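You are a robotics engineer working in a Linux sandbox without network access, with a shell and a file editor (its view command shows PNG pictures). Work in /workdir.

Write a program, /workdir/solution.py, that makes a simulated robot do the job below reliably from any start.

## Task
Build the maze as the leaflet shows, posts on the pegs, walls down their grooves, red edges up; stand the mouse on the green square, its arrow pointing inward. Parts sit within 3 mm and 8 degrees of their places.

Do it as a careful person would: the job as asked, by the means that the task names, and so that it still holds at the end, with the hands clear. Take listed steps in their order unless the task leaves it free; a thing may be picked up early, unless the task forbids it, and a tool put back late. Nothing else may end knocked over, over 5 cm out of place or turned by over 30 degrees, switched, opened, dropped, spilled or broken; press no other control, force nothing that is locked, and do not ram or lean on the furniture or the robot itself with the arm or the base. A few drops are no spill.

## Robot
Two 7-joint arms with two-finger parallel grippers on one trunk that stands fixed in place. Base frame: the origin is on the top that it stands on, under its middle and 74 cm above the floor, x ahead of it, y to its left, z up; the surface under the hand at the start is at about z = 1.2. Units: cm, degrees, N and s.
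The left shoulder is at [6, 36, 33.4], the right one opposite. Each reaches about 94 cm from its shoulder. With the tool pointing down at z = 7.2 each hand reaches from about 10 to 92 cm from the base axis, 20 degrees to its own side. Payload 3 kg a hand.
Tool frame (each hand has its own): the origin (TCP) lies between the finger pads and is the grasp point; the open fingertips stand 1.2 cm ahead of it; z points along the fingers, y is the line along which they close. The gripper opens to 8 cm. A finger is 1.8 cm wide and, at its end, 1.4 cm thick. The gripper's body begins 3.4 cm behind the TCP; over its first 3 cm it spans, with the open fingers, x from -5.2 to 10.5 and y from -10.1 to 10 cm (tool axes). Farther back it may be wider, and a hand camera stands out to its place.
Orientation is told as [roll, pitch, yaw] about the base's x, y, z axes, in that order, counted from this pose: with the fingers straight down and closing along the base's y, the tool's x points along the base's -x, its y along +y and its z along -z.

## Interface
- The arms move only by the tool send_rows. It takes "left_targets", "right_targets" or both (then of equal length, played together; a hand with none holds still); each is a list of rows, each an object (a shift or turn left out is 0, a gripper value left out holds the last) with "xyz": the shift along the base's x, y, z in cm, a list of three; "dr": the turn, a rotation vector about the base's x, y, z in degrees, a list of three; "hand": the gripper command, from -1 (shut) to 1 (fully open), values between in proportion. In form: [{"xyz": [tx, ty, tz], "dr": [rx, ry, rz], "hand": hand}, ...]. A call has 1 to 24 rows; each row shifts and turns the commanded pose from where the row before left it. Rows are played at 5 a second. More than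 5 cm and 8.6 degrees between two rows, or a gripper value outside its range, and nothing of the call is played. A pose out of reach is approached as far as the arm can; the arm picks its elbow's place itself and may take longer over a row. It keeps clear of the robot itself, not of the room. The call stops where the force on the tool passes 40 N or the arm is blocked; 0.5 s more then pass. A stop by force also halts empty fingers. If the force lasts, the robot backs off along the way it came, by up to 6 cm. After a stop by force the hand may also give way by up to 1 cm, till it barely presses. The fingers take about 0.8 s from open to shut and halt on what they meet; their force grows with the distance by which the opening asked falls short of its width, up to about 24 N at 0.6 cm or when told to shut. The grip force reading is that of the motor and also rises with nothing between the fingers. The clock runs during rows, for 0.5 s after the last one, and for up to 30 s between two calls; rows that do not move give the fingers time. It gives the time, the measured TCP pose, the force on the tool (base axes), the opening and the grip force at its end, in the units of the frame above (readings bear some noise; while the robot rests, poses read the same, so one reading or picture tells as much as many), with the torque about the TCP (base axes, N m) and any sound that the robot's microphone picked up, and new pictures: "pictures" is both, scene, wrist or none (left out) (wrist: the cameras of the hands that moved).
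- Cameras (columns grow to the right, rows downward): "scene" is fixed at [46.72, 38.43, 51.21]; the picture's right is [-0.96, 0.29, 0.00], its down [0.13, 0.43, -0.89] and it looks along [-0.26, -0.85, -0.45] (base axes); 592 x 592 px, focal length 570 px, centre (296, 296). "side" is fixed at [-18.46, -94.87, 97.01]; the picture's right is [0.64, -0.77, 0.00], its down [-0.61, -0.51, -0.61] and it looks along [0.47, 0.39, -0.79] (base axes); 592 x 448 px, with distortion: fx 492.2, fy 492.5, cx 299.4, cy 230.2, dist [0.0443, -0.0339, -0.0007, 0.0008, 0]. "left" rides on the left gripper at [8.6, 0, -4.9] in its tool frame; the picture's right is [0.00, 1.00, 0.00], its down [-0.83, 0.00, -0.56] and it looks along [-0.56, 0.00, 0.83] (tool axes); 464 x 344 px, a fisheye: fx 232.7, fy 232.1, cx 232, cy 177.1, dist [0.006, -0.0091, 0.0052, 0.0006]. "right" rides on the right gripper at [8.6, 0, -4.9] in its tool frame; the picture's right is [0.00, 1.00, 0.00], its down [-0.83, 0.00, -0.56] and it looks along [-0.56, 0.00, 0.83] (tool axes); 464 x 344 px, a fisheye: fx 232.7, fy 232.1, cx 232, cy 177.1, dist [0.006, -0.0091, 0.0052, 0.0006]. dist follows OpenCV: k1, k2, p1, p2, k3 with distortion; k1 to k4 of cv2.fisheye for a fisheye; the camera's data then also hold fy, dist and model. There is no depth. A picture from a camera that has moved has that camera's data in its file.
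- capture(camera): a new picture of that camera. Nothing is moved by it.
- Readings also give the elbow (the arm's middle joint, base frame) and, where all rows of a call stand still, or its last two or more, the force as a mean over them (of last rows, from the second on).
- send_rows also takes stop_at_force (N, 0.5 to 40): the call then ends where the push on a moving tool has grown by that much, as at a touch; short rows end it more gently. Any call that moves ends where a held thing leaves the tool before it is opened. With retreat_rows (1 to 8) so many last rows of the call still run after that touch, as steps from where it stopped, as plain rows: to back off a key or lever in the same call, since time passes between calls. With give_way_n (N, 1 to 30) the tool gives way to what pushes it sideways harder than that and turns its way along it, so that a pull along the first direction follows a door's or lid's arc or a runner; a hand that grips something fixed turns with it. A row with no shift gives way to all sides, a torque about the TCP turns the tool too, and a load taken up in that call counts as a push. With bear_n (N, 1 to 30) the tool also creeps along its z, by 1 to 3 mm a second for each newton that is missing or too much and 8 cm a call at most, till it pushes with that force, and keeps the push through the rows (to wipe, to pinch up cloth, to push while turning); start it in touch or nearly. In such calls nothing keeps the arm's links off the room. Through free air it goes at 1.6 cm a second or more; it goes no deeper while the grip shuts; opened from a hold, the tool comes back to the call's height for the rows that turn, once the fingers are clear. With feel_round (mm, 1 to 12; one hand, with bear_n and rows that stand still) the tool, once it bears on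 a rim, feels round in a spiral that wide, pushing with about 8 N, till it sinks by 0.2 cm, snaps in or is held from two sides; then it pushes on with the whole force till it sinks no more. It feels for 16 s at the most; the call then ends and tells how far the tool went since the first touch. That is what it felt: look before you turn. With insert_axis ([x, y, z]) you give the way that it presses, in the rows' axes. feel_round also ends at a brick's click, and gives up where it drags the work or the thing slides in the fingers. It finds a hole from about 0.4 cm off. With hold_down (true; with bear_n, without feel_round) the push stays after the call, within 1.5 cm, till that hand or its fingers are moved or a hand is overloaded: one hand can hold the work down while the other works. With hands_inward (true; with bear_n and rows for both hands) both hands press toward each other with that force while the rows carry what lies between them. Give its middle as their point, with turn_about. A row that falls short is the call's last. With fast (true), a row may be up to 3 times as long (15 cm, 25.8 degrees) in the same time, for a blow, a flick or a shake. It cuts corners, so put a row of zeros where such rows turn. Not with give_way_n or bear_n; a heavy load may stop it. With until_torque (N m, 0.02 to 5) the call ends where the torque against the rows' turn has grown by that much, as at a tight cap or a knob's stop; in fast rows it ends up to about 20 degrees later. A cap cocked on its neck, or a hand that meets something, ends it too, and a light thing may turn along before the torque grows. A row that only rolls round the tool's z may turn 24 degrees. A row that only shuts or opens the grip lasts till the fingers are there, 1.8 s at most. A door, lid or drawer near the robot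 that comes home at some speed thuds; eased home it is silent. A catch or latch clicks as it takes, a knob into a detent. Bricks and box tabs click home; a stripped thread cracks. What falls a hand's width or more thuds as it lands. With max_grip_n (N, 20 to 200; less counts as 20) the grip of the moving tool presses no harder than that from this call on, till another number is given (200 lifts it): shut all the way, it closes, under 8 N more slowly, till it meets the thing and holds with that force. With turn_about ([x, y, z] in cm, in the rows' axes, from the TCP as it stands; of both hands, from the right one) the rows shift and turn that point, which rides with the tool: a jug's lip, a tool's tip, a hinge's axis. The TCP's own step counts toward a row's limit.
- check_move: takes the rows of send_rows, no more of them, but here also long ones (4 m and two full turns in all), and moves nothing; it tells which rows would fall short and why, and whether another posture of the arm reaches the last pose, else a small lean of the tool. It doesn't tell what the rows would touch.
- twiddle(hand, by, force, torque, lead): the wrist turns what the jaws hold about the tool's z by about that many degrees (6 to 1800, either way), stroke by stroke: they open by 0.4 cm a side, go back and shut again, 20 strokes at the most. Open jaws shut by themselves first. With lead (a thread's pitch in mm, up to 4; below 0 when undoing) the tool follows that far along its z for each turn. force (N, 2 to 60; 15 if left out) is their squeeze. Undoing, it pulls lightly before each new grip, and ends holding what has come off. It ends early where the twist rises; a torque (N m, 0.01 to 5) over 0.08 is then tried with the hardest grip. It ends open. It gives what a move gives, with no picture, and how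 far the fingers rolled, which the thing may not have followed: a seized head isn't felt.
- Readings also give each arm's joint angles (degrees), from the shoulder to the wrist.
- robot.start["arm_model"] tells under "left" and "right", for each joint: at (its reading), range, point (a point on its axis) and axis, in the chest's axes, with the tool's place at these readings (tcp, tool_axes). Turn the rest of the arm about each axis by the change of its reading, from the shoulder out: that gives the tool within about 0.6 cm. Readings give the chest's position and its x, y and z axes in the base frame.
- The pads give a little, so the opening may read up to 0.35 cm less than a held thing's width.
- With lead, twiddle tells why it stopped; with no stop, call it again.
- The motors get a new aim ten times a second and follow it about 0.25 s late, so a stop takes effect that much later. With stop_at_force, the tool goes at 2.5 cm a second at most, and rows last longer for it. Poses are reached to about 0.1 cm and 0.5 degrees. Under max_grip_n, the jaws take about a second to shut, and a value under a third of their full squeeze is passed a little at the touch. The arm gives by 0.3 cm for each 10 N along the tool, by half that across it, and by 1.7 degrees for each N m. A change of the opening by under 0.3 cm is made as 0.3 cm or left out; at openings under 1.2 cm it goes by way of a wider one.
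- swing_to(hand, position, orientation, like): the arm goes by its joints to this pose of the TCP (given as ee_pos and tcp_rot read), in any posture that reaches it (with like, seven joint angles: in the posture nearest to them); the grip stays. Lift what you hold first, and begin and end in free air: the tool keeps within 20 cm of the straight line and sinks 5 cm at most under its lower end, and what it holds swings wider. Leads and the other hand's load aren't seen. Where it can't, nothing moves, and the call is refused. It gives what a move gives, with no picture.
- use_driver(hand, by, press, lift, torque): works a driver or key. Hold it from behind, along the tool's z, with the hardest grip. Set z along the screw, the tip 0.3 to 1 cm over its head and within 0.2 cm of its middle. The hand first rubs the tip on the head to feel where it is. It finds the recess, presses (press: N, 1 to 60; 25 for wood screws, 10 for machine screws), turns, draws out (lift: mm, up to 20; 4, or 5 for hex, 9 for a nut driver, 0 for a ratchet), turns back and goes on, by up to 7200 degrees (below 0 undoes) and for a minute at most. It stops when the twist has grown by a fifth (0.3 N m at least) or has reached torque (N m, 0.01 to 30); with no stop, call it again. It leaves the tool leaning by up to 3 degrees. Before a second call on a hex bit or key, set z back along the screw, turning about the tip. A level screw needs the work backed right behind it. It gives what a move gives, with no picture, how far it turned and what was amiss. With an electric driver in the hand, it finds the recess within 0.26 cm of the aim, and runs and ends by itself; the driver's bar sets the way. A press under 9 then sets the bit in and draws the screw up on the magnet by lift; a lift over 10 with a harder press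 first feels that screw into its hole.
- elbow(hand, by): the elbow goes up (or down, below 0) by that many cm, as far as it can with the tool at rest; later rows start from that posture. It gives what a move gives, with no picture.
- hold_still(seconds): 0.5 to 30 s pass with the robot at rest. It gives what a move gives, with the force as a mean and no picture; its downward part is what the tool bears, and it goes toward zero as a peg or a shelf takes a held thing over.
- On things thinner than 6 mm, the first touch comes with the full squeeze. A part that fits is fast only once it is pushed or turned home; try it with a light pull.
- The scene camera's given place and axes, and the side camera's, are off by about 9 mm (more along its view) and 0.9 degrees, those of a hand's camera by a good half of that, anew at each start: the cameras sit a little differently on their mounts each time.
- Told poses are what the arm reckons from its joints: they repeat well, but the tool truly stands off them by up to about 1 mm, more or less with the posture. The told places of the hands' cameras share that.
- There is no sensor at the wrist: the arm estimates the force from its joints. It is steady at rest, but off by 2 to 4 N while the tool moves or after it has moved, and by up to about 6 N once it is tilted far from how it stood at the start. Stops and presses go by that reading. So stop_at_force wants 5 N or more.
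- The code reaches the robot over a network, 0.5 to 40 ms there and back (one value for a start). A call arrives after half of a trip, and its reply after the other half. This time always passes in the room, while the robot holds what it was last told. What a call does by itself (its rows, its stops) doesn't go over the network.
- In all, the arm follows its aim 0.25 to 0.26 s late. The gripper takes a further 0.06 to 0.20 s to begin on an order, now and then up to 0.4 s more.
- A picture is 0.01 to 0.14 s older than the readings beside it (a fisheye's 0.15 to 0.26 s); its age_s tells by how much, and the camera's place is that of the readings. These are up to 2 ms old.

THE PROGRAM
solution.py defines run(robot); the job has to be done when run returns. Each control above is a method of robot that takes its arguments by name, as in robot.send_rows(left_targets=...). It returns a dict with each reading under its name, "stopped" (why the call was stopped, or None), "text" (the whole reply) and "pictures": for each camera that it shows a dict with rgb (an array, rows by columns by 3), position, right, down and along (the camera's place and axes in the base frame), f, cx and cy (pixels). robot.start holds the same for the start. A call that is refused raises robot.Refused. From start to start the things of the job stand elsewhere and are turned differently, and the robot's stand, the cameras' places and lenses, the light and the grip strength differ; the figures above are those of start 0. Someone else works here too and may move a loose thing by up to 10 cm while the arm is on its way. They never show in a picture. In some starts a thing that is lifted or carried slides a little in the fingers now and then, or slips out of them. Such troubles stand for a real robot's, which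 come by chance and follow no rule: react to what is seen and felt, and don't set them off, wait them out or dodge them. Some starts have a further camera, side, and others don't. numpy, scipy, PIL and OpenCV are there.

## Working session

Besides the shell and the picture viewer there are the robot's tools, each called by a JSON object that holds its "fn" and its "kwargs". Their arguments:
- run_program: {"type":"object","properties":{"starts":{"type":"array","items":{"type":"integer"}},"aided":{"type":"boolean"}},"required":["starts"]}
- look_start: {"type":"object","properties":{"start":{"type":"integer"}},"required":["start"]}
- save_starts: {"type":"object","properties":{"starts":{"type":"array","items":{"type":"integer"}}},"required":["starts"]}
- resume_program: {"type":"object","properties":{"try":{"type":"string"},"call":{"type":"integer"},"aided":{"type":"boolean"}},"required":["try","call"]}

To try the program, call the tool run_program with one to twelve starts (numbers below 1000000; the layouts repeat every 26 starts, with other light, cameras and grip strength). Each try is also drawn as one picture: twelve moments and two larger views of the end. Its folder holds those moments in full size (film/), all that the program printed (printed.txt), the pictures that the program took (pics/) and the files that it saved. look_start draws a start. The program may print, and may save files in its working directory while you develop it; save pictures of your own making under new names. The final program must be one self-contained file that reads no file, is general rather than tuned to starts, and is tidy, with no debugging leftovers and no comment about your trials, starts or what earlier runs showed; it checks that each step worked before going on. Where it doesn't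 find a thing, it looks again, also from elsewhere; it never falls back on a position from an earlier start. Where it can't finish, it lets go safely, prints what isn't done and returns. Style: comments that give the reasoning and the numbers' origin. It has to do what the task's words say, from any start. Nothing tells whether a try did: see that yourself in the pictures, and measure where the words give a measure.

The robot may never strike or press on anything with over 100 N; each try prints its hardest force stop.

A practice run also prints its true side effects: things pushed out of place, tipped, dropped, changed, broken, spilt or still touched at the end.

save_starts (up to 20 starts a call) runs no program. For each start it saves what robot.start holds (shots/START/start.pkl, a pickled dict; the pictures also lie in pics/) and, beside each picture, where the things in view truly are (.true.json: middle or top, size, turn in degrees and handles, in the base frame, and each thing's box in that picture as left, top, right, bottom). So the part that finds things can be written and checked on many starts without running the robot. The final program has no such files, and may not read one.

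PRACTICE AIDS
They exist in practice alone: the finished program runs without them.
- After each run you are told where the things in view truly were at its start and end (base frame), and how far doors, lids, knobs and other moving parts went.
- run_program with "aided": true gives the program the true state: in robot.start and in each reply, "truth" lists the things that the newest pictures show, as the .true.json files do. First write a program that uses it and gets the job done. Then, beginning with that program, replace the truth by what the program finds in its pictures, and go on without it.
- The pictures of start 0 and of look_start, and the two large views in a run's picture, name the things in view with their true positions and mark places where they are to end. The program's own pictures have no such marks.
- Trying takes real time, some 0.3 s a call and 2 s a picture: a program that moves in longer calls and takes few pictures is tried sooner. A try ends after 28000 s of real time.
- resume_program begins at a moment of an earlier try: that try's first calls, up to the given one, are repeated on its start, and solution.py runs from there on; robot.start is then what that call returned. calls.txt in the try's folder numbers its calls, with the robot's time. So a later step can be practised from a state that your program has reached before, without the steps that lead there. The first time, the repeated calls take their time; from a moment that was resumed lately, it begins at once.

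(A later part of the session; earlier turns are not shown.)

```bash
cd /workdir && cat src/40_arm.py src/50_room.py
```

```text
# ---------------------------------------------------------------------------
# An arm: its joints, its shape and its moves
# ---------------------------------------------------------------------------

class Failed(Exception):
    """A step did not work; the text says which."""


class Stuck(Failed):
    """No step is possible with what is known."""


class Slipped(Failed):
    """A part has left the fingers at this pose."""

    def __init__(self, kind, frame):
        super().__init__(f'a {kind} slipped out of the fingers')
        self.kind, self.frame = kind, frame


class Held:
    """A part in a hand: the grip, the opening that the fingers read on it, and its pose in
    the tool's frame, both as expected and as last seen."""

    def __init__(self, grip, width):
        self.kind, self.grip, self.width = grip.kind, grip, width
        self.expected = self.frame = inv(grip.holding)
        self.offers = 0  # how often it was held out to the other hand


def about(axis, angles):
    """Rotation matrices about y or z for an array of angles in radians."""
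    cos, sin, zero = np.cos(angles), np.sin(angles), np.zeros_like(angles)
    rows = ([cos, -sin, zero, sin, cos, zero, zero, zero, zero + 1] if axis == 'z' else
            [cos, zero, sin, zero, zero + 1, zero, -sin, zero, cos])
    return np.stack(rows, -1).reshape(-1, 3, 3)


def balls(xs, ys, zs, radius):
    return [(x, y, z, radius) for x in xs for y in ys for z in zs]


# The hand as balls (x, y, z, radius) in the tool's frame, from pictures of one hand by the other.
HAND = np.array(
    balls((-1.9, 1.9), np.linspace(-9.7, 9.7, 11), (-3.8,), 0.4)   # the body's lower edges
    + balls((-1.9, 1.9), (-9.7, 9.7), (-6,), 0.75)                 # its ends
    + balls((0,), np.linspace(-8, 8, 7), (-5.7, -8.6), 2.3)        # the body
    + balls((-5.1,), (-1.2, 1.2), (-4.7, -7.8), 0.4)               # the box on its back
    + [(9.3, 0, -6.2, 2.4), (5.5, 0, -7.6, 1.2)]                   # the camera on its stalk
    + [(0, 0, -13.5, 4.6), (0, -6.3, -13.5, 2.6), (0, 0, -19, 4.6), (0, 0, -23, 4.6)])  # the wrist


# The same as boxes, 0.6 cm larger than life: body, back, camera and wrist.
HAND_BOXES = [((-2.9, -10.7, -11.5), (2.9, 10.7, -2.8)), ((-6.1, -2.2, -8.8), (0, 2.2, -3.7)),
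              ((0, -3, -9.4), (12.3, 3, -3.2)), ((-5.2, -9.5, -28), (5.2, 5.2, -8.5))]


@functools.lru_cache(256)
def hand_balls(opening):
    """The hand with its fingers."""
    result = []
    for sign in (1, -1):
        for z, thick in ((1.0, 0.2), (1.0, 1.2), (0.2, 0.2), (0.2, 1.2), (-0.6, 0.2), (-0.6, 1.2), (-1.6, 1.8), (-2.6, 2.35)):
            result += balls((-0.7, 0, 0.7), (sign * (opening / 2 + thick),), (z,), 0.2)
    return np.vstack([HAND, result])


def hands_apart(first, second):
    """The gap between two hands, each given as (the tool's pose, opening)."""
    gaps = []
    for (tool, opening), (other, other_opening) in ((first, second), (second, first)):
        boxes, shape = Boxes(finger_boxes(tool, opening) + [(tool, *box) for box in HAND_BOXES]), hand_balls(other_opening)
        gaps.append((boxes.distance(apply(other, shape[:, :3])) - shape[:, 3]).min())
    return min(gaps)


def part_balls(kind, frame):
    """A held part as balls; frame is its pose in the tool's frame."""
    (half_x, half_y), radius = HALF[kind], 0.3
    result = np.array(balls(np.linspace(radius - half_x, half_x - radius, 2 + int(half_x)),
                            (radius - half_y, half_y - radius), (radius, TALL[kind] - radius), radius))
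    result[:, :3] = apply(frame, result[:, :3])
    return result


class Arm:
    # Link lengths, as robot.start['arm_model'] tells them: shoulder to elbow, the
    # elbow's offset, elbow to wrist, the wrist's offset, wrist to TCP.
    UPPER, CROOK, FORE, OFFSET, HAND_LENGTH = 31.6, 8.25, 38.4, 8.8, 20.7
    # The balls of links(): wrist (2), forearm (4), elbow (3), upper arm (2), shoulder (2).
    LINK_RADII = np.array([4.8, 4.5, 3.5, 3.5, 6, 6, 5.7, 5.7, 5.7, 6, 6, 5.8, 5.8])

    def __init__(self, robot, side):
        self.robot, self.side, self.reading = robot, side, robot.hold_still(seconds=0.5)
        model = robot.start['arm_model'][side]
        self.shoulder = np.add(robot.start['chest position'], model['point'][0])
        self.range = np.array(model['range'])
        # The left arm counts its joints 1, 3, 5 and 7 the other way round.
        self.sense = np.where(np.arange(7) % 2, 1, np.sign(model['axis'][0][2]))
        self.told_mount = inv(self.tool) @ camera_pose(self.picture())
        self.mount = self.told_mount  # until the camera is calibrated
        self.held = None

    # -- readings --

    @property
    def tool(self):
        return (pose(place=self.reading[self.side + '_ee_pos'])
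                @ turn('xyz', self.reading[self.side + '_tcp_rot']) @ DOWN)

    @property
    def joints(self):
        return np.array(self.reading[self.side + '_joint angles'])

    @property
    def opening(self):
        return self.reading[self.side + '_grip_width']

    def read(self, reading):
        self.reading = reading
        if self.held and self.opening < self.held.width - 0.5:
            lost, self.held = self.held, None
            log('SLIPPED', self) #DEV
            raise Slipped(lost.kind, self.tool @ lost.frame)

    def shape(self):
        """The hand, its fingers and what they hold, as balls."""
        return np.vstack([hand_balls(self.opening)] + ([part_balls(self.held.kind, self.held.frame)] if self.held else []))

    # -- kinematics --

    def chain(self, postures):
        """For rows of joint angles: how five links are turned, where elbow and wrist are, and the tool's poses."""
        q = np.radians(np.atleast_2d(postures) * self.sense).T
        root = about('z', q[0])
        upper = root @ about('y', q[1]) @ about('z', q[2])
        fore = upper @ about('y', q[3])
        wrist = fore @ about('z', q[4])
        hand = wrist @ about('y', q[5])
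        elbow = self.shoulder + upper @ [self.CROOK, 0, self.UPPER]
        centre = elbow + fore @ [-self.CROOK, 0, self.FORE]
        tools = np.tile(np.eye(4), (q.shape[1], 1, 1))
        tools[:, :3, :3] = hand @ about('z', q[6])
        tools[:, :3, 3] = centre + hand @ [-self.OFFSET, 0, self.HAND_LENGTH]
        return root, upper, fore, wrist, hand, elbow, centre, tools

    def links(self, postures):
        """For rows of joint angles: the tool's poses and the middles of the links' balls."""
        root, upper, _, wrist, _, elbow, centre, tools = self.chain(postures)
        middles = ([centre + wrist @ at for at in ([0, 0, 0], [0, 7, 0], [0, 8, -9], [0, 6, -16], [0, 0, -24], [0, 0, -32])]
                   + [elbow + upper @ [0, y, 0] for y in (0, -5.5, 5.5)]
                   + [self.shoulder + upper @ [0, 0, z] for z in (22, 12)]
                   + [self.shoulder + root @ [0, y, 0] for y in (-7, 7)])
        return tools, np.stack(middles, 1)

    def freedom(self, postures):
        """The Jacobian's least singular value, in m and radians. Under about 0.05 the
        joints have to race for a small move, and the robot refuses to carry things."""
        root, upper, fore, wrist, hand, elbow, centre, tools = self.chain(postures)
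        axes = np.stack([root @ Z, root @ Y, upper @ Z, upper @ Y, fore @ Z, wrist @ Y, hand @ Z], 1)
        tcp = tools[:, :3, 3]
        levers = np.stack([tcp - point for point in [self.shoulder] * 3 + [elbow, centre, centre, tcp]], 1)
        jacobian = np.concatenate([np.cross(axes, levers) / 100, axes], -1)
        return np.sqrt(np.abs(np.linalg.eigvalsh(jacobian.transpose(0, 2, 1) @ jacobian)[:, 0]))

    def postures(self, tool):
        """All postures that reach a pose, one for each degree of joint 7 and each branch."""
        q7 = np.radians(np.arange(*self.range[6]) * self.sense[6])
        hand = tool[:3, :3] @ about('z', -q7)
        back = (self.shoulder - tool[:3, 3]) @ hand + [-self.OFFSET, 0, self.HAND_LENGTH]
        upper, fore = np.hypot(self.CROOK, self.UPPER), np.hypot(self.CROOK, self.FORE)
        found = []
        with np.errstate(invalid='ignore'):
            # The distance from wrist to shoulder sets the elbow, its direction joints 5 and 6.
            q4 = (np.arccos((norm(back) ** 2 - upper ** 2 - fore ** 2) / (2 * upper * fore))
                  + np.arctan2(self.CROOK, self.UPPER) + np.arctan2(self.CROOK, self.FORE))
            seen = -(about('y', -q4) @ [self.CROOK, 0, self.UPPER] + [-self.CROOK, 0, self.FORE])
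            lean = np.arcsin(-back[:, 1] / seen[:, 0])
            for q5, side in itertools.product((lean, np.pi - lean), (1, -1)):
                q6 = np.arctan2(seen[:, 0] * np.cos(q5), seen[:, 2]) - np.arctan2(back[:, 0], back[:, 2])
                rest = hand @ about('y', -q6) @ about('z', -q5) @ about('y', -q4)
                found.append(np.c_[np.arctan2(side * rest[:, 1, 2], side * rest[:, 0, 2]), side * np.arccos(rest[:, 2, 2]),
                                   np.arctan2(side * rest[:, 2, 1], -side * rest[:, 2, 0]), q4, q5, q6, q7])
            found = np.degrees(np.vstack(found)) * self.sense
            found[:, :6] = (found[:, :6] + 180) % 360 - 180
            # The elbow is straight at 27 degrees.
            return found[(self.play(found).min(1) > 1.5) & (found[:, 3] > 35)]

    def play(self, postures):
        """How far each joint is from its ends."""
        return np.minimum(postures - self.range[:, 0], self.range[:, 1] - postures)

    # -- moves --

    def rows_to(self, target, stride):
        """Rows along the straight line from the measured pose to target."""
        tool = self.tool
        way, swing = target[:3, 3] - tool[:3, 3], untwist(target @ inv(tool))[3:]
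        count = int(np.ceil(max(norm(way) / stride, norm(swing) / min(8, 5 * stride), 1)))
        return [{'xyz': (way / count).tolist(), 'dr': (swing / count).tolist()}] * count

    def play_rows(self, rows, **options):
        """Tells whether all rows were played."""
        for first in range(0, len(rows), 24):
            self.read(self.robot.send_rows(**{self.side + '_targets': rows[first:first + 24]}, **options))
            log('rows', self) #DEV
            if self.reading['stopped']:
                return False
        return True

    def can_reach(self, target):
        """Whether the robot itself finds the straight move to a pose clear."""
        row = {'xyz': (target[:3, 3] - self.tool[:3, 3]).tolist(), 'dr': untwist(target @ inv(self.tool))[3:].tolist()}
        text = self.robot.check_move(**{self.side + '_targets': [row]})['text']
        if 'short' in text: note('check_move:', text, self.joints.round().tolist(), target[:3, 3].round(1)) #DEV
        return 'short' not in text

    def move(self, target, stride=2.0, **options):
        """A straight move; tells whether it got there."""
        return (self.play_rows(self.rows_to(target, stride), **options)
                and norm(self.tool[:3, 3] - target[:3, 3]) < 0.5)

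    def settle(self, target):
        """Moves on till the readings meet target as well as the joints' friction lets them."""
        for _ in range(3):
            if norm(self.tool[:3, 3] - target[:3, 3]) < 0.05 and angle_between(self.tool, target) < 0.35:
                break
            if not self.move(target, 1.0, stop_at_force=10):
                raise Failed('the hand was held up where it should be free')

    def rise(self, height):
        """Straight up till the TCP is this high."""
        for _ in range(3):
            if self.tool[2, 3] < height - 0.5:
                self.move(shift(z=height - self.tool[2, 3]) @ self.tool, 1.5)

    def swing(self, posture, halvings=3):
        """Goes by the joints to a posture; tells whether it got there. The robot takes
        the halves of many a swing that it refuses whole, and the shortest as straight moves."""
        tool = self.links(posture)[0][0]
        angles = Rotation.from_matrix((tool @ DOWN)[:3, :3]).as_euler('xyz', degrees=True)
        try:
            self.read(self.robot.swing_to(hand=self.side, position=tool[:3, 3].tolist(),
                                          orientation=angles.tolist(), like=list(map(float, posture))))
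        except self.robot.Refused:
            note('REFUSED swing', self.side, self.joints.round().tolist(), np.round(posture).tolist(), tool[:3, 3].round(1), angles.round(), halvings) #DEV
            if halvings:
                return self.swing((self.joints + posture) / 2, halvings - 1) and self.swing(posture, halvings - 1)
            return self.can_reach(tool) and self.move(tool)
        log('swing(%d)' % np.abs(posture - self.joints).max(), self) #DEV
        if self.reading['stopped'] or norm(self.tool[:3, 3] - tool[:3, 3]) > 1:
            raise Failed(f'the {self.side} arm was stopped in a swing: {self.reading["stopped"]}')
        return True

    def jaws(self, opening):
        self.play_rows([{'hand': float(np.clip(opening / 4 - 1, -1, 1))}])

    def picture(self):
        return self.robot.capture(camera=self.side)['pictures'][self.side]

    def look(self):
        """A picture at rest: it is up to 0.26 s old, and the arm follows its aim as late."""
        self.read(self.robot.hold_still(seconds=0.5))
        picture = self.picture()
        view = View(picture, camera_pose(picture) @ inv(self.told_mount), self.mount, self.opening)
        keep(view, picture, self) #DEV
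        return view


# ---------------------------------------------------------------------------
# What is in the way, and ways round it
# ---------------------------------------------------------------------------

# The robot's camera mast (foot, plate and leaning pole) and the back of an arm's base.
MAST = [(np.eye(4), (-3.5, -3.5, 0), (3.5, 3.5, 8.5)), (np.eye(4), (-12, -2.9, 8.5), (7.2, 2.9, 10.5)),
        (shift(z=9) @ turn('y', -10), (-2.5, -2.5, 0), (2.5, 2.5, 90))]
BASE_BACK = (-15.5, -9.5, 0), (-4, 9.5, 7)
# Upright columns as the robot reckons them (felt out with check_move): radius, top.
MAST_FOOT, BASE_FOOT, BASE_NECK = (5.0, 3.5), (7.9, 14.0), (6.0, 33.4)
# The board is screwed to a bench that stands in a corner of the room.
BOARD_AHEAD = 36.0                   # of the robot, give or take 2 cm
BENCH_BACK, BENCH_END = 39.0, -62.0  # from the board's middle
OTHER_KIT = (5, 66, 0), (BENCH_BACK, 150, 27)  # further along the bench, with a leaflet of its own
# The leaflet leans back by 30 degrees; its frame lies in the middle of its lower edge.
LEAFLET_LEAN, LEAFLET_HALF, LEAFLET_LENGTH = 30.0, 21.5, 30.0
LEAFLET_FOOT = 18.0  # behind the board's middle, give or take a few cm


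class Loose:
    """A part that is not built in yet, and from how far it was seen."""

    def __init__(self, kind, frame, seen_from=np.inf):
        self.kind, self.frame, self.seen_from = kind, frame, seen_from
        self.presses = 0  # how often it was pressed toward a seat

    @property
    def upright(self):
        return self.frame[2, 2] > 0.998

    @property
    def standing(self):
        """Upright on the table or on the board's floor."""
        return self.upright and min(abs(self.frame[2, 3]), abs(self.frame[2, 3] - FLOOR)) < 0.05

    @property
    def middle(self):
        return middle_of(self.kind, self.frame)


class Room:
    """What is known to be where."""

    def __init__(self, arms):
        self.arms = arms
        self.board = None
        self.leaflet = None
        self.built = []    # slots
        self.loose = []
        self.mishaps = []  # (arm, the tool's pose at which something went wrong)

    def things(self, without=()):
        """The board and all parts as boxes, but for the given slots and loose parts."""
        if self.board is None:
            return []
        half_x, half_y = 1.5 * PITCH + 1, 2 * PITCH + 1
        boxes = [(self.board, (-half_x, -half_y, 0), (half_x, half_y, FLOOR))]
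        boxes += [box_of(slot[0], self.board @ seat(slot)) for slot in RIM + self.built if slot not in without]
        boxes += [(self.board @ seat(slot), (-PEG[0], -PEG[0], 0), (PEG[0], PEG[0], PEG[1])) for slot in LEAFLET[0]]
        return boxes + [box for part in self.loose if part not in without for box in solids(part.kind, part.frame)]

    def caps(self):
        """Boxes round all that is red and not a standing loose part."""
        tops = [box_of(slot[0], self.board @ seat(slot)) for slot in RIM + self.built]
        return ([(frame, (x, y, high[2] - CAP), high) for frame, (x, y, _), high in tops]
                + [box_of(part.kind, part.frame) for part in self.loose if not part.standing])

    def easel(self):
        """The leaflet's stand as a box; as wide as it may be while its place is not known."""
        frame, half = self.leaflet, LEAFLET_HALF
        if frame is None:
            frame, half = ((shift(x=BOARD_AHEAD + LEAFLET_FOOT - 3), 200) if self.board is None else
                           (self.board @ shift(x=LEAFLET_FOOT - 1), LEAFLET_HALF + 6))
        return frame @ turn('y', LEAFLET_LEAN), (0, -half, 0), (16, half, LEAFLET_LENGTH)

    def blockers(self, looking=None):
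        """The big things that may stand between an arm's camera and the table, as boxes."""
        boxes = MAST + [self.easel()]
        for arm in self.arms:
            boxes += [(shift(*arm.shoulder[:2]), (-6.5, -6.5, 0), (6.5, 6.5, arm.shoulder[2])), (shift(*arm.shoulder[:2]), *BASE_BACK)]
            middles = arm.links(arm.joints)[1][0]
            boxes += [(pose(place=middle), (-0.8 * radius,) * 3, (0.8 * radius,) * 3) for middle, radius in zip(middles, Arm.LINK_RADII)]
        if looking and looking.held:
            boxes.append(box_of(looking.held.kind, looking.tool @ looking.held.frame))
        return boxes

    def on_board(self, point):
        x, y, _ = apply(inv(self.board), point)
        return abs(x) < 1.5 * PITCH + 1.3 and abs(y) < 2 * PITCH + 1.3

    def on_table(self, point):
        """Whether a place is on the bench near the board, but not on the board or under the leaflet."""
        x, y, _ = apply(inv(self.board), point)
        under_leaflet = Boxes([self.easel()]).distance(np.r_[point[:2], 1]) < 0
        return -45 < x < BENCH_BACK and BENCH_END < y < -BENCH_END and not self.on_board(point) and not under_leaflet

    def floor(self, point):
        return FLOOR * self.on_board(point)

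    def parked(self, arm):
        """A high posture, turned to the arm's own side as far as the room's wall lets it."""
        options = np.array([[q1, -25, 0, 120, 0, 85, np.clip(q1, -45, 0)] for q1 in range(-70, 1, 10)], float)
        end = -50 if self.board is None else self.board[1, 3] + BENCH_END
        return options[np.argmax(arm.links(options)[0][:, 1, 3] > end + 15)]


class Space:
    """The free space of one arm, with the other in a given posture.

    Gaps are what is left beyond a margin. The robot stops by itself 2 cm short of its own
    body, and keeps a wrist 5.5 cm farther from the other arm than that; the room's walls and
    the leaflet are known to about half of 1 cm."""
    OWN_MARGIN, WRIST_MARGIN, ROOM_MARGIN = 2.0, 5.5, 1.0

    def __init__(self, room, arm, other_posture, without=()):
        self.room, self.arm = room, arm
        other = next(each for each in room.arms if each is not arm)
        tools, middles = other.links(other_posture)
        self.other = (np.vstack([middles[0], apply(tools[0], [(0, -6, -5), (0, 6, -5), (9, 0, -6), (0, 0, -14), (0, 0, -22)])]),
                      np.r_[Arm.LINK_RADII, 7, 7, 3, 7, 5])
        self.columns = [(np.zeros(2), *MAST_FOOT)] + [(each.shoulder[:2], *size) for each in room.arms for size in (BASE_FOOT, BASE_NECK)]
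        self.backs = Boxes((shift(*each.shoulder[:2]), *BASE_BACK) for each in room.arms)
        self.furniture = Boxes(MAST + [room.easel()] + ([] if room.board is None else [(room.board, *OTHER_KIT)]))
        self.things = Boxes(room.things(without))

    def _gap(self, points, radii):
        own = np.minimum(self.backs.distance(points), (norm(points[..., None, :] - self.other[0]) - self.other[1]).min(-1))
        for middle, radius, top in self.columns:
            across, over = norm(points[..., :2] - middle) - radius, points[..., 2] - top
            own = np.minimum(own, np.where(over > 0, np.hypot(np.maximum(across, 0), over), across))
        x, y = (BOARD_AHEAD - 3, -np.inf) if self.room.board is None else self.room.board[:2, 3]
        room = np.minimum(self.furniture.distance(points), np.minimum(x + BENCH_BACK - points[..., 0], points[..., 1] - y - BENCH_END))
        return (np.minimum(own - self.OWN_MARGIN, room - self.ROOM_MARGIN) - radii).min(-1)

    def hand_gaps(self, tools, shape):
        """For poses of the tool: the gaps of these balls to the big things, and to the table and the parts."""
        points = np.einsum('nij,kj->nki', tools[:, :3, :3], shape[:, :3]) + tools[:, None, :3, 3]
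        low = points[..., 2] - shape[:, 3]
        near = low < FLOOR + HEIGHT + 4
        low[near] = np.minimum(low, 4)[near].clip(max=self.things.distance(points[near]) - np.broadcast_to(shape[:, 3], near.shape)[near])
        return self._gap(points, shape[:, 3]), low.min(-1)

    def link_gaps(self, postures):
        """The gaps of the arm's links, and of its wrist and hand to its own shoulder."""
        tools, middles = self.arm.links(postures)
        radii = Arm.LINK_RADII
        gap = np.minimum(self._gap(middles[:, :10], radii[:10]), (middles[:, :10, 2] - radii[:10]).min(1) - 7)
        hand = np.einsum('nij,kj->nki', tools[:, :3, :3], HAND[-24:, :3]) + tools[:, None, :3, 3]
        front, front_radii = np.concatenate([middles[:, :3], hand], 1), np.r_[radii[:3], HAND[-24:, 3]]
        own = (norm(front[:, :, None] - middles[:, None, 10:]) - front_radii[:, None] - radii[10:]).min((1, 2))
        other = (norm(middles[:, :1] - self.other[0]) - self.other[1]).min(1) - radii[0] - self.WRIST_MARGIN
        return np.minimum(gap, np.minimum(own, other) - self.OWN_MARGIN)

    def postures(self, tool):
        """The clear postures at a pose, and how awkward each is (about 1 for each fault)."""
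        postures = self.arm.postures(tool)
        gap = self.link_gaps(postures)
        postures, gap = postures[gap > 0], gap[gap > 0]
        middles = self.arm.links(postures)[1]
        plane = np.cross(middles[:, 0] - self.arm.shoulder, Z)
        elbow_out = np.abs(((middles[:, 6] - self.arm.shoulder) * plane).sum(1)) / norm(plane)
        return postures, ((np.maximum(1 - self.arm.play(postures) / 15, 0) ** 2).sum(1) + elbow_out / 40
                          + np.maximum(1 - gap / 3, 0) + np.maximum(55 - postures[:, 3], 0) / 15
                          + np.maximum(30 - middles[:, 6, 2], 0) / 5 + np.maximum(2 - self.arm.freedom(postures) / 0.04, 0)
                          + 1.5 * (np.abs(postures[:, 4]) > 100))

    def distrust(self, tool):
        """The cost of going again to where something went wrong; twice the very same is enough."""
        cost = 0
        for arm, old in self.room.mishaps:
            distance, angle = norm(old[:3, 3] - tool[:3, 3]), angle_between(old, tool)
            if arm is self.arm and distance < 4 and angle < 40:
                cost += 3 if distance < 1 and angle < 8 else 0.5
        return cost if cost < 6 else np.inf

    def descent(self, tools, shape, least=0.15):
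        """For a line of poses from the lowest up: how awkward they are, and the
        postures at the highest from which the arm can follow them, best first."""
        big, small = self.hand_gaps(np.array(tools), shape)
        if big.min() < 0 or small.min() < least or self.distrust(tools[0]) == np.inf:
            return np.inf, []
        postures, cost = self.postures(tools[0])
        for tool in tools[1:]:
            higher, higher_cost = self.postures(tool)
            change = np.abs(higher[:, None] - postures).max(-1)
            total = np.where(change < 30, np.maximum(cost, higher_cost[:, None]) + change / 100, np.inf).min(1, initial=np.inf)
            postures, cost = higher[total < np.inf], total[total < np.inf]
        if not len(postures):
            return np.inf, []
        order = np.argsort(cost)
        order = order[cost[order] < cost.min() + 0.5]
        return cost.min() + max(1 - big.min() / 2, 0) + max(1 - small.min() / 0.6, 0) + self.distrust(tools[0]), postures[order]

    def route(self, start, goal, shape, detour, freedom):
        """Postures through which the arm swings clear from start to goal, or None.

        swing_to goes straight by the joints as long as the tool keeps within 20 cm of
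        its line and sinks less than 5 cm, so longer legs are cut in halves."""
        def gaps(postures):
            big, small = self.hand_gaps(self.arm.links(postures)[0], shape)
            return np.array([np.minimum(big, self.link_gaps(postures)), small, self.arm.freedom(postures)]).min(1)

        def line(first, last):
            return np.linspace(first, last, 3 + int(np.abs(last - first).max() / 3))

        def clear(first, last):
            return (gaps(line(first, last)) > least).all()

        def legs(first, last):
            places = self.arm.links(line(first, last))[0][:, :3, 3]
            astray = norm(places - np.linspace(places[0], places[-1], len(places))).max()
            if astray < 16 and places[:, 2].min() > min(places[0, 2], places[-1, 2]) - 3:
                return [last]
            return legs(first, (first + last) / 2) + legs((first + last) / 2, last)

        least = np.minimum(gaps(np.array([start, goal])), (2, 3, freedom)) - (0.3, 0.3, 0.005)
        if not detour and clear(start, goal):
            return legs(start, goal)
        dice = np.random.default_rng(detour)
        for spread, count in itertools.product((8, 16, 30, 50), (1, 2)):
            for _ in range(40):
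                vias = np.linspace(start, goal, count + 2)[1:-1] + dice.normal(0, spread, 7) + dice.normal(0, spread / 2, (count, 7))
                path = [start, *np.clip(vias, self.arm.range[:, 0] + 8, self.arm.range[:, 1] - 8), goal]
                if np.min(path, 0)[3] > 35 and (gaps(np.array(path[1:-1])) > least).all() and all(map(clear, path, path[1:])):
                    return sum(map(legs, path, path[1:]), [])
        return None
```

```bash
cd /workdir && cat src/60_sight.py src/70_survey.py
```

```text
# ---------------------------------------------------------------------------
# Finding things in a picture
# ---------------------------------------------------------------------------

LEVEL = np.array([1, 1, 0.01, 0.01, 0.01, 10])  # how a part that stands on the table may lie off a guess
# The share of its top's edges that makes a part sure; the cap of a wall that lies flat reaches about 0.7.
SURE = {'post': 0.6, 'wall': 0.8, 'mouse': 0.6}


def find_board(view):
    """The board's pose, guessed from its two printed squares and fitted by its edges; or None."""
    (red, green, blue), hue = view.rgb.astype(float).transpose(2, 0, 1), view.channels[RED]
    yellow = (hue < -15) & (green < red) & (blue < 0.35 * green)
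    masks = (hue < -40) & (green > 1.2 * red), cv2.dilate(yellow.astype(np.uint8), np.ones((3, 3))) > 0
    starts, goals = ([frame[:3, 3] + FLOOR * Z for frame, length, width in view.patches(mask, FLOOR)
                      if SQUARE < width and length < 3 * SQUARE] for mask in masks)
    eye, across = view.camera[:3, 3], node(*CHEQUERED_CELL) - node(*GREEN_CELL)
    for start, goal in itertools.product(starts, goals):
        # The known distance of the squares makes up for the camera's uncertain height.
        scale = norm(across) / norm(goal - start)
        if abs(scale - 1) < 0.15:
            yaw = np.degrees(np.arctan2(*(goal - start)[1::-1]) - np.arctan2(*across[1::-1]))
            guess = pose(place=eye + ((start + goal) / 2 - eye) * scale - FLOOR * Z) @ turn('z', yaw)
            board, share = fit([view], BOARD_EDGES, guess, [1, 1, 1, 1.5, 1.5, 2], (6, 4, 3, 2, 2), rim_boxes(guess))
            note('board share', share, untwist(board).round(2)) #DEV
            if share > 0.55:
                return board
    return None


def rim_boxes(board):
    return [box_of(slot[0], board @ seat(slot)) for slot in RIM]


def fit_standing(view, kind, guess, blockers):
    """The pose of a part that stands near guess, and the share of its top's edges that agree."""
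    return fit([view], TOP_EDGES[kind], guess, LEVEL, (max(2, 0.35 * view.scale(guess)), 2, 2), blockers)


def outline(kind, frame, margin=0.0):
    """Points round the top of a part."""
    half_x, half_y = np.add(HALF[kind], margin)
    return apply(frame, [(x * half_x, y * half_y, TALL[kind]) for x in (-1, -0.5, 0, 0.5, 1) for y in (-1, 1)])


def guess_standing(view, reds, floor):
    """Red patches of a cap's size, and red marks beside a blue patch, as (kind, poses to try)."""
    red, _, blue = view.colours
    noses = [frame for frame, length, width in view.patches(blue > 1.4 * red + 6, floor + 0.5) if 1.5 < width and length < 8]
    for frame, length, width in view.patches(reds, floor + TALL['mouse']):
        for nose in noses:
            if 0.7 < width and length < 2.8 and 1.2 < apart(frame, nose) < 3.6:
                yaw = np.degrees(np.arctan2(*(nose - frame)[1::-1, 3]))
                yield 'mouse', [flat(*frame[:2, 3], yaw + more, floor) @ shift(x=-BLOCK_AT) for more in (0, -20, 20)]
    for frame, length, width in view.patches(reds, floor + HEIGHT):
        frame = shift(z=floor) @ frame
        blur = 2 / view.scale(frame)
        if 7 < length < 9.5 + blur and width < 1.7 + blur:
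            yield 'wall', [frame]
        elif 1.0 < width and length < 2.4 + blur:
            yield 'post', [frame @ turn('z', yaw) for yaw in (0, 30, 60)]  # too small for its patch to tell its turn


def find_standing(view, floor, wanted, blockers, caps):
    """The parts that stand on a floor, in full view at places that are wanted, as
    (kind, pose). The red of caps, which are known to be something else, is left out."""
    reds, found = view.reds.copy(), []
    reds[reds > 0] = ~view.covered(np.argwhere(reds)[:, ::-1], caps, 0.25)
    for kind, guesses in guess_standing(view, reds, floor):
        # The mouse's arrow, or a piece of a wall's cap, must not pass for a post.
        taken = Boxes(box_of(*each) for each in found).distance(guesses[0][:3, 3] + Z) < 0.3
        margin = 0.3 if kind == 'post' else -1.0 if kind == 'mouse' else -0.3
        if not taken and wanted(guesses[0][:3, 3]) and view.shows(outline(kind, guesses[0], margin), blockers).all():
            frame, share = max((fit_standing(view, kind, guess, blockers) for guess in guesses), key=lambda result: result[1])
            note('  seen', kind, frame[:3, 3].round(2), round(yaw_of(frame), 1), round(share, 2)) #DEV
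            if share > SURE[kind]:
                found.append((kind, frame))
    return found


def find_leaflet(view, board):
    """The leaflet's frame, from where its sides stand out against the wood; or None."""
    guess = board @ shift(x=LEAFLET_FOOT)
    lean, across, up = turn('y', LEAFLET_LEAN), np.arange(-32, 32, 0.2), np.linspace(2, 12, 11)
    pixels = view.project(apply(guess @ lean, [[(0, y, z) for y in across] for z in up]))
    red, _, blue = view.sample(view.rgb, pixels).astype(float).transpose(2, 0, 1)
    paper = np.median(blue / (red + 1), 0)  # white, grey and black have twice the wood's share of blue
    span, rim = round(2 * LEAFLET_HALF / 0.2), 8
    step = np.convolve(paper, np.repeat([1, -1], rim), 'same')
    start = rim + np.argmax(step[rim:-span - rim] - step[span + rim:-rim])
    guess = guess @ shift(y=across[start] + LEAFLET_HALF)
    edges = moved(np.concatenate([edge(side * LEAFLET_HALF, Z, np.linspace(1, 13, 25), side, -X, NONE, PALE)
                                  for side in (Y, -Y)]), lean)
    frame, share = fit([view], edges, guess, [1, 1, 0.01, 0.01, 0.01, 1], (6, 4, 2, 2), rim_boxes(board))
    note('leaflet', untwist(inv(board) @ frame).round(2), round(share, 2)) #DEV
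    return frame if share > 0.5 else None


def fit_held(view, held, tool):
    """The pose of a held part in the frame of the tool that holds it, the share of
    its edges that agree, and whether it has slid.

    The pads leave it free only to slide along them and to swivel between them. A free fit
    always agrees a little better, so it counts only if it is clearly better and clearly elsewhere."""
    upright = held.grip.upright
    edges, top = (moved(each[held.kind], held.expected) for each in (ALL_EDGES if upright else FALLEN_EDGES, TOP_EDGES))
    fingers = finger_boxes(tool, held.width)

    def fit_from(start, coarse, fine):
        if upright:
            start, _ = fit([view], top, start, coarse, (10, 6, 4), fingers)
        return fit([view], edges, start, fine, (4, 3, 2, 2) if upright else (8, 6, 4, 3, 2), fingers)

    firm, share = fit_from(tool, *[(0.15, 0.1, 0.15, 0.3, 0.3, 0.3)] * 2)
    free, free_share = max((fit_from(shift(z=-drop) @ tool @ turn('y', swivel), (0.5, 0.1, 0.5, 0.3, 5, 0.3), (0.3, 0.1, 0.3, 0.3, 5, 0.3))
                            for drop, swivel in itertools.product((0, 0.6, 1.2), (0, -10, 10))), key=lambda result: result[1])
    corners = outline(held.kind, held.expected)
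    slid = free_share > share + 0.15 and norm(view.project(apply(free, corners)) - view.project(apply(firm, corners))).max() > 2
    note('held', untwist(inv(tool @ held.expected) @ (free if slid else firm) @ held.expected).round(2), round(share, 2), round(free_share, 2), 'SLID' * int(slid)) #DEV
    return inv(tool) @ (free if slid else firm) @ held.expected, free_share if slid else share, slid


# ---------------------------------------------------------------------------
# Finding parts that have fallen
# ---------------------------------------------------------------------------

def strange(view, known):
    """For every second row and column: 1 where an unknown part shows, -1 where the
    table or the board does, and 0 where that is unclear or one of the known boxes shows.

    Upward faces are bright and neutral, with 1.5 to 1.7 times the wood's share of blue;
    upright faces are dim and take on the wood's colour; the board is under a quarter as bright as the wood."""
    red, _, blue = view.colours[:, ::2, ::2]
    hue, lit = view.channels[RED][::2, ::2], view.lit[::2, ::2] > 0
    wood = lit & (blue < 0.7 * red) & (red > 40) & (np.abs(hue) < 10)
    if wood.sum() < 300:
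        wood = lit & (hue > 20)
        blue = blue / 0.55
    else:
        blue = blue / np.median(blue[wood] / red[wood])
    bright = np.percentile(red[wood], 70) if wood.any() else 140
    signs = -1.0 * ((blue < 1.17 * red) | (blue < 0.55 * bright) | (hue < -15))
    signs[((blue > 1.38 * red) & (blue > bright) & (hue > -15)) | (view.reds[::2, ::2] > 0)] = 1
    signs = cv2.morphologyEx(signs, cv2.MORPH_CLOSE, np.ones((3, 3))) * lit  # over a post's dark groove
    signs[signs != 0] *= ~view.covered(2 * np.argwhere(signs)[:, ::-1], view.fingers() + known, 0.2)
    return signs.astype(np.float32)


def skin(kind):
    """Points on a part's faces, from its middle, and their normals, each as long as its share of the area."""
    half = np.r_[WALL_BODY if kind == 'wall' else HALF[kind][0], HALF[kind][1], HEIGHT / 2]
    points, normals = [], []
    for axis, sign in itertools.product(range(3), (1, -1)):
        counts = np.where(np.arange(3) == axis, 1, np.ceil(half / 0.4)).astype(int)
        grid = (np.array(list(np.ndindex(*counts))) * 2 + 1 - counts) * half / counts
        points += list(grid + sign * half * np.eye(3)[axis])
        normals += [sign * np.eye(3)[axis] * 4 * half.prod() / half[axis] / len(grid)] * len(grid)
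    return np.array(points), np.array(normals)


def cover(views, signs, kind, seed, things):
    """The pose near seed in which a part covers most of what is strange in these pictures and
    least of the table, and that area. The best poses of each round, shaken ever less, make the next."""
    points, normals = skin(kind)
    maps = [cv2.GaussianBlur(each, (0, 0), 0.8) for each in signs]

    def areas(turns, middles):
        placed, facing = points @ turns.transpose(0, 2, 1) + middles[:, None], normals @ turns.transpose(0, 2, 1)
        total = 0
        for view, image in zip(views, maps):
            rays = view.camera[:3, 3] - placed
            seen = np.maximum((facing * rays).sum(-1) / norm(rays), 0)
            total = total + (seen * view.sample(image, view.project(placed) / 2)).sum(1) / len(views)
        # It rests on the table or on something, and within nothing.
        heights = np.minimum(things.distance(placed[:, ::5]), placed[:, ::5, 2]).min(1)
        return total - 3 * np.abs(heights)

    dice, count = np.random.default_rng(0), 400
    leans = dice.normal(0, 30, (count, 2)) * (dice.random((count, 2)) < 0.4)
    leans[:, 0] += 90 * (dice.random(count) < 0.85)
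    turns = Rotation.from_euler('xyz', np.c_[leans, dice.uniform(0, 360, count)], degrees=True)
    middles = seed + dice.normal(0, 1, (count, 3))
    for shake in np.geomspace(1, 0.05, 16):
        best = np.repeat(np.argsort(-areas(turns.as_matrix(), middles))[:20], 8)
        turns = Rotation.from_rotvec(dice.normal(0, 14 * shake, (len(best), 3)), degrees=True) * turns[best]
        middles = middles[best] + dice.normal(0, 0.7 * shake, (len(best), 3))
    area = areas(turns.as_matrix(), middles)
    return pose(turns[area.argmax()].as_matrix(), middles[area.argmax()]) @ shift(z=-HEIGHT / 2), area.max()


def fit_fallen(views, kind, guess, blockers, leeway):
    """The pose of a part that lies about at guess, and the share of its edges that agree.
    One that lies flat can only shift and turn on its floor; any other by about leeway in cm."""
    up = np.abs(guess[2, :3]) > 0.9999
    spread = np.r_[np.where(up, 0.01, 0.5), np.where(up, 6, 0.01)] if up.any() else np.repeat([leeway, 15 * leeway], 3)
    return fit(views, FALLEN_EDGES[kind], guess, spread, (4, 3, 2, 2), blockers)


def find_fallen(views, seed, floor, things, blockers):
    """The post or wall that lies at seed, as (kind, pose); or None. The first of things is the board."""
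    blockers = things[1:] + blockers
    signs = [strange(view, blockers) for view in views]
    near = Boxes(box for box in things if Boxes([box]).distance(seed) < 9)
    (guess, area), kind = max(((cover(views, signs, kind, seed, near), kind) for kind in FALLEN_EDGES), key=lambda result: result[0][1])
    # Only the red cap tells its top from its foot. Most parts come to lie flat, so that is believed sooner.
    results = []
    for end in (guess, guess @ shift(z=HEIGHT) @ turn('x', 180)):
        results.append(fit_fallen(views, kind, end, blockers, 0.4))
        frame, share = fit_fallen(views, kind, laid_flat(kind, end, floor), blockers, 0.4)
        results.append((frame, share + 0.06))
    frame, share = max(results, key=lambda result: result[1])
    note('fallen', kind, middle_of(kind, frame).round(2), frame[2, :3].round(2), 'area', round(area, 1), 'shares', [round(float(each), 2) for _, each in results]) #DEV
    return (kind, frame) if area > 1.2 and share > 0.45 else None


# ---------------------------------------------------------------------------
# Getting to know the bench
# ---------------------------------------------------------------------------

LOOK_DOWN = pose(np.array([Y, X, -Z]).T)  # a camera that looks straight down, as it does from an unturned hand


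class Surveyor:
    """Moves the arms about and keeps the room's picture up to date."""

    def __init__(self, robot):
        self.arms = [Arm(robot, 'right'), Arm(robot, 'left')]
        self.room = Room(self.arms)
        self.sightings = []  # (arm, its tool's pose, the board's pose in its camera's frame)
        self.hints = []      # places where a part was last, before it fell or vanished

    def other(self, arm):
        return self.arms[arm is self.arms[0]]

    def space(self, arm, without=()):
        """The arm's free space once the other arm is parked."""
        return Space(self.room, arm, self.room.parked(self.other(arm)), without)

    def travel(self, arm, postures):
        """Swings to the nearest of these postures that there is a way to."""
        space = Space(self.room, arm, self.other(arm).joints)
        goals = sorted(postures, key=lambda goal: norm(goal - arm.joints))
        for attempt in range(6):
            # The robot may refuse a leg that seems clear: then another goal is tried, and a roundabout way.
            freedom = 0.05 if arm.held and attempt < 4 else 0
            way = space.route(arm.joints, goals[5 * attempt % len(goals)], arm.shape(), attempt // 2 % 2 * attempt, freedom)
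            if way and all(map(arm.swing, way)):
                return
        raise Failed(f'no clear way for the {arm.side} arm')

    def is_parked(self, arm):
        return np.abs(arm.joints - self.room.parked(arm)).max() < 12

    def park(self, arm):
        if not self.is_parked(arm):
            self.travel(arm, [self.room.parked(arm)])

    def go(self, arm, postures):
        self.park(self.other(arm))
        self.travel(arm, postures)

    def outlooks(self, arm, point, distance, headings=range(0, 360, 30), leans=(0, 17, 34)):
        """The ways to look down at a point, as (cost, the tool's pose, postures), best first."""
        space, found = self.space(arm), []
        for heading, lean in itertools.product(headings, leans):
            tool = flat(*point[:2], heading) @ turn('y', -lean) @ shift(z=distance) @ LOOK_DOWN @ inv(arm.mount)
            cost, postures = space.descent([tool], arm.shape(), least=5)
            if cost < np.inf:
                found.append((cost + lean / 30 + norm(postures - arm.joints).min() / 100, tool, postures))
        return sorted(found, key=lambda option: option[0])

    def look_from(self, arm, postures):
        if arm.held is None and arm.opening > 4:
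            arm.jaws(2)  # open fingers hide more
        self.go(arm, postures)
        return arm.look()

    # -- the board and the cameras --

    def locate_board(self):
        """Looks along the bench till the board shows."""
        for arm in self.arms:
            # Up and back is away from the leaflet and the wall behind it, wherever they are.
            x, _, z = arm.tool[:3, 3]
            arm.move(shift(x=min(50 - x, 0), z=max(38 - z, 0)) @ arm.tool, 4)
        right, left = self.arms
        for arm, y in ((right, -25), (right, -45), (right, 0), (left, 25), (left, 0)):
            for _, _, postures in self.outlooks(arm, (BOARD_AHEAD, y), 48)[:1]:
                view = self.look_from(arm, postures)
                self.room.board = find_board(view)
                if self.room.board is not None:
                    self.record(arm, view, self.room.board)
                    return arm
        raise Failed('the board is not to be seen')

    def record(self, arm, view, board):
        """Takes in a sighting of the board and works out anew where the board is and how the cameras sit."""
        self.sightings.append((arm, view.tool, inv(view.camera) @ board))
        guess = self.room.board

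        def unpack(x):
            return (flat(guess[0, 3] + x[0], guess[1, 3] + x[1], yaw_of(guess) + x[2]),
                    {each: each.told_mount @ twist(six) for each, six in zip(self.arms, x[3:].reshape(2, 6))})

        def misses(x):
            # Told poses agree to about 0.04 cm and 0.1 degrees; a mount is off by about 0.6 cm and 0.6 degrees.
            found, mounts = unpack(x)
            return np.concatenate([untwist(inv(found) @ tool @ mounts[each] @ seen) / np.repeat([0.04, 0.1], 3)
                                   for each, tool, seen in self.sightings] + [x[3:] / 0.6])

        start = np.concatenate([np.zeros(3)] + [untwist(inv(each.told_mount) @ each.mount) for each in self.arms])
        result = least_squares(misses, start, loss='soft_l1', f_scale=2)
        self.room.board, mounts = unpack(result.x)
        note('adjust', untwist(self.room.board).round(3), result.x[3:].round(3), result.fun[-18:-12].round(1)) #DEV
        for each in self.arms:
            each.mount = mounts[each]
        view.mount = arm.mount

    def calibrated(self, arm):
        return sum(each is arm for each, _, _ in self.sightings) >= 3

    def calibrate(self, arm):
        """Three sightings of the board with the hand turned well apart fix a camera's mount."""
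        tried = [tool for each, tool, _ in self.sightings if each is arm]
        while not self.calibrated(arm):
            middle = self.room.board[:2, 3]
            nearer = (arm.shoulder[:2] - middle) * max(1 - 65 / norm(arm.shoulder[:2] - middle), 0)
            options = [(tool, postures) for _, tool, postures in self.outlooks(arm, middle + nearer, 32, leans=(17, 34) if tried else (0, 17))
                       if all(norm(untwist(inv(old) @ tool)[3:]) > 55 for old in tried)]
            if not options:
                raise Failed(f'the {arm.side} camera cannot be calibrated')
            tried.append(options[0][0])
            view = self.look_from(arm, options[0][1])
            board = find_board(view)
            if board is None:
                board = self.sight_board(arm, view, reach=6)
            if board is not None:
                self.record(arm, view, board)

    def sight_board(self, arm, view, reach=3, near=np.eye(4)):
        """The board's pose as this picture shows it, best around a place on the board; or None."""
        blockers = self.room.blockers(arm) + self.room.things()[1:]
        spread = np.repeat([0.1, 0.15], 3) * reach / 3
        frame, share = fit([view], moved(BOARD_EDGES, inv(near)), self.room.board @ near, spread, (reach, 3, 2, 2), blockers)
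        note('sight board', round(share, 2), untwist(inv(self.room.board @ near) @ frame).round(3)) #DEV
        return frame @ inv(near) if share > 0.55 else None

    def locate_leaflet(self, arm):
        for _, tool, postures in self.outlooks(arm, self.room.board[:2, 3] + (12, 0), 40, headings=(0, -20, 20), leans=(34,)):
            view = self.look_from(arm, postures)
            board = self.sight_board(arm, view)
            if board is not None:
                self.record(arm, view, board)
            self.room.leaflet = find_leaflet(view, self.room.board)
            if self.room.leaflet is not None:
                return

    # -- the loose parts --

    def observe(self, arm, view):
        """Brings the list of standing loose parts up to date with a picture."""
        room, eye, blockers = self.room, view.camera[:3, 3], self.room.blockers(arm)
        built = Boxes(box_of(slot[0], room.board @ seat(slot)) for slot in RIM + room.built)

        def steep(point):  # the steeper the view, the better it tells a place
            return norm(point[:2] - eye[:2]) < 1.5 * eye[2]

        found = find_standing(view, 0, lambda point: steep(point) and room.on_table(point), blockers, room.caps())
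        if self.missing():
            found += find_standing(view, FLOOR, lambda point: steep(point) and room.on_board(point) and built.distance(point + Z) > 0.7,
                                   blockers, room.caps())
        unseen = [part for part in room.loose if part.standing]
        for kind, frame in found:
            distance = norm(frame[:3, 3] - eye)
            known = [part for part in unseen if part.kind == kind and apart(part.frame, frame) < 1.5]
            if not known:
                room.loose.append(Loose(kind, frame, distance))
                note('new', kind, frame[:3, 3].round(1), round(yaw_of(frame))) #DEV
                continue
            part = known[0]
            unseen.remove(part)
            if distance < part.seen_from + 5 or apart(part.frame, frame) > distance / 40:
                part.frame, part.seen_from = nearest_alike(kind, frame, part.frame), distance
        for part in unseen:
            marks = apply(part.frame, [(BLOCK_AT * (part.kind == 'mouse'), y, TALL[part.kind]) for y in (-0.3, 0, 0.3)])
            if (steep(part.middle) and view.shows(outline(part.kind, part.frame), blockers + room.things([part])[1:]).all()
                    and not view.sample(view.reds, view.project(marks)[None]).any()):
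                self.lose(part)

    def lose(self, part):
        note('gone', part.kind, part.middle.round(1)) #DEV
        self.room.loose.remove(part)
        self.hints.append(part.middle)

    def missing(self):
        """How many of the parts still needed are not known to be anywhere."""
        needed = [slot[0] for step in LEAFLET for slot in step if slot not in self.room.built]
        known = [part.kind for part in self.room.loose] + [arm.held.kind for arm in self.arms if arm.held]
        return sum(max(needed.count(kind) - known.count(kind), 0) for kind in HALF)

    def handicap(self, arm):
        """What it costs to get an arm ready."""
        return 0.6 * (not self.is_parked(self.other(arm))) + 0.8 * (not self.calibrated(arm))

    def looks_at(self, point, distance):
        """Pictures of a point from above, the handiest first, each from well off the others; as (arm, view)."""
        options = [(cost + self.handicap(arm), arm, tool, postures) for arm in self.arms
                   for cost, tool, postures in self.outlooks(arm, point, distance)]
        eyes, faults = [], 0
        for _, arm, tool, postures in sorted(options, key=lambda option: option[0]):
            eye = (tool @ arm.mount)[:3, 3]
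            if faults < 3 and all(norm(eye - other) > 0.4 * distance for other in eyes):
                eyes.append(eye)
                try:
                    self.calibrate(arm)
                    view = self.look_from(arm, postures)
                except Failed:
                    faults += 1
                    continue
                board = self.sight_board(arm, view) if distance > 35 else None
                if board is not None:
                    self.record(arm, view, board)
                self.observe(arm, view)
                yield arm, view

    def oddities(self, view, blockers):
        """The places on the bench where a picture shows something unknown of a part's size, the largest first."""
        room, eye = self.room, view.camera[:3, 3]
        signs = strange(view, room.things()[1:] + blockers)
        found = []
        for frame, length, width in view.patches(np.kron(signs > 0, np.ones((2, 2))), FLOOR + 0.6):
            point = frame[:3, 3] + (FLOOR + 0.6) * Z
            if (0.6 < width < 9 and 1.2 < length < 16 and norm(point[:2] - eye[:2]) < eye[2]
                    and (room.on_table(point) or room.on_board(point))
                    and all(norm(point[:2] - each.shoulder[:2]) > BASE_FOOT[0] + 1 for each in self.arms)):
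                found.append((length * width, point))
        return [point for _, point in sorted(found, key=lambda each: -each[0])]

    def inspect(self, point):
        """Finds out what lies at a place, from up to four sides."""
        views = []
        for arm, view in itertools.islice(self.looks_at(point, 21), 4):
            if not views:
                near = [odd for odd in self.oddities(view, self.room.blockers(arm)) if norm(odd - point) < 5]
                if not near or not self.missing():
                    return
                point = near[0]
            views.append(view)
        if len(views) > 1:
            blockers = MAST + [self.room.easel()]
            dump('fallen', views, point, self.room.floor(point), self.room.things(), blockers) #DEV
            found = find_fallen(views, point, self.room.floor(point), self.room.things(), blockers)
            if found:
                self.room.loose.append(Loose(*found))

    def search(self):
        """Looks over the bench, from ever more places, till all parts are found. Where there
        are hints it begins with them, and also follows up whatever may be a fallen part."""
        x, y = self.room.board[:2, 3]
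        hints, self.hints, inspected = self.hints, [], []
        places = ([(point, 30) for point in hints] + [((x, y + side), 42) for side in (-33, 33)]
                  + [((x + ahead, y + side), 36) for ahead, side in ((-20, 30), (-20, -30), (-20, 0), (14, 36), (14, -36), (0, 0))]
                  + [((x + ahead, y + side), 28) for ahead in (-26, -6, 16) for side in (-48, -28, -9, 9, 28, 48)])
        for point, distance in places:
            if not self.missing():
                break
            for arm, view in itertools.islice(self.looks_at(point, distance), 1):
                if hints:
                    self.follow_up(view, self.room.blockers(arm), inspected)
        self.hints = []

    def follow_up(self, view, blockers, inspected):
        """Inspects a picture's oddities, each twice at the most: one patch may be two parts that touch."""
        def visits(point):
            return sum(norm(point - old) < 2 for old in inspected)

        for _ in range(3):
            point = min(self.oddities(view, blockers), key=visits, default=None) if self.missing() else None
            if point is not None and visits(point) < 2:
                inspected.append(point)
                self.inspect(point)
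```

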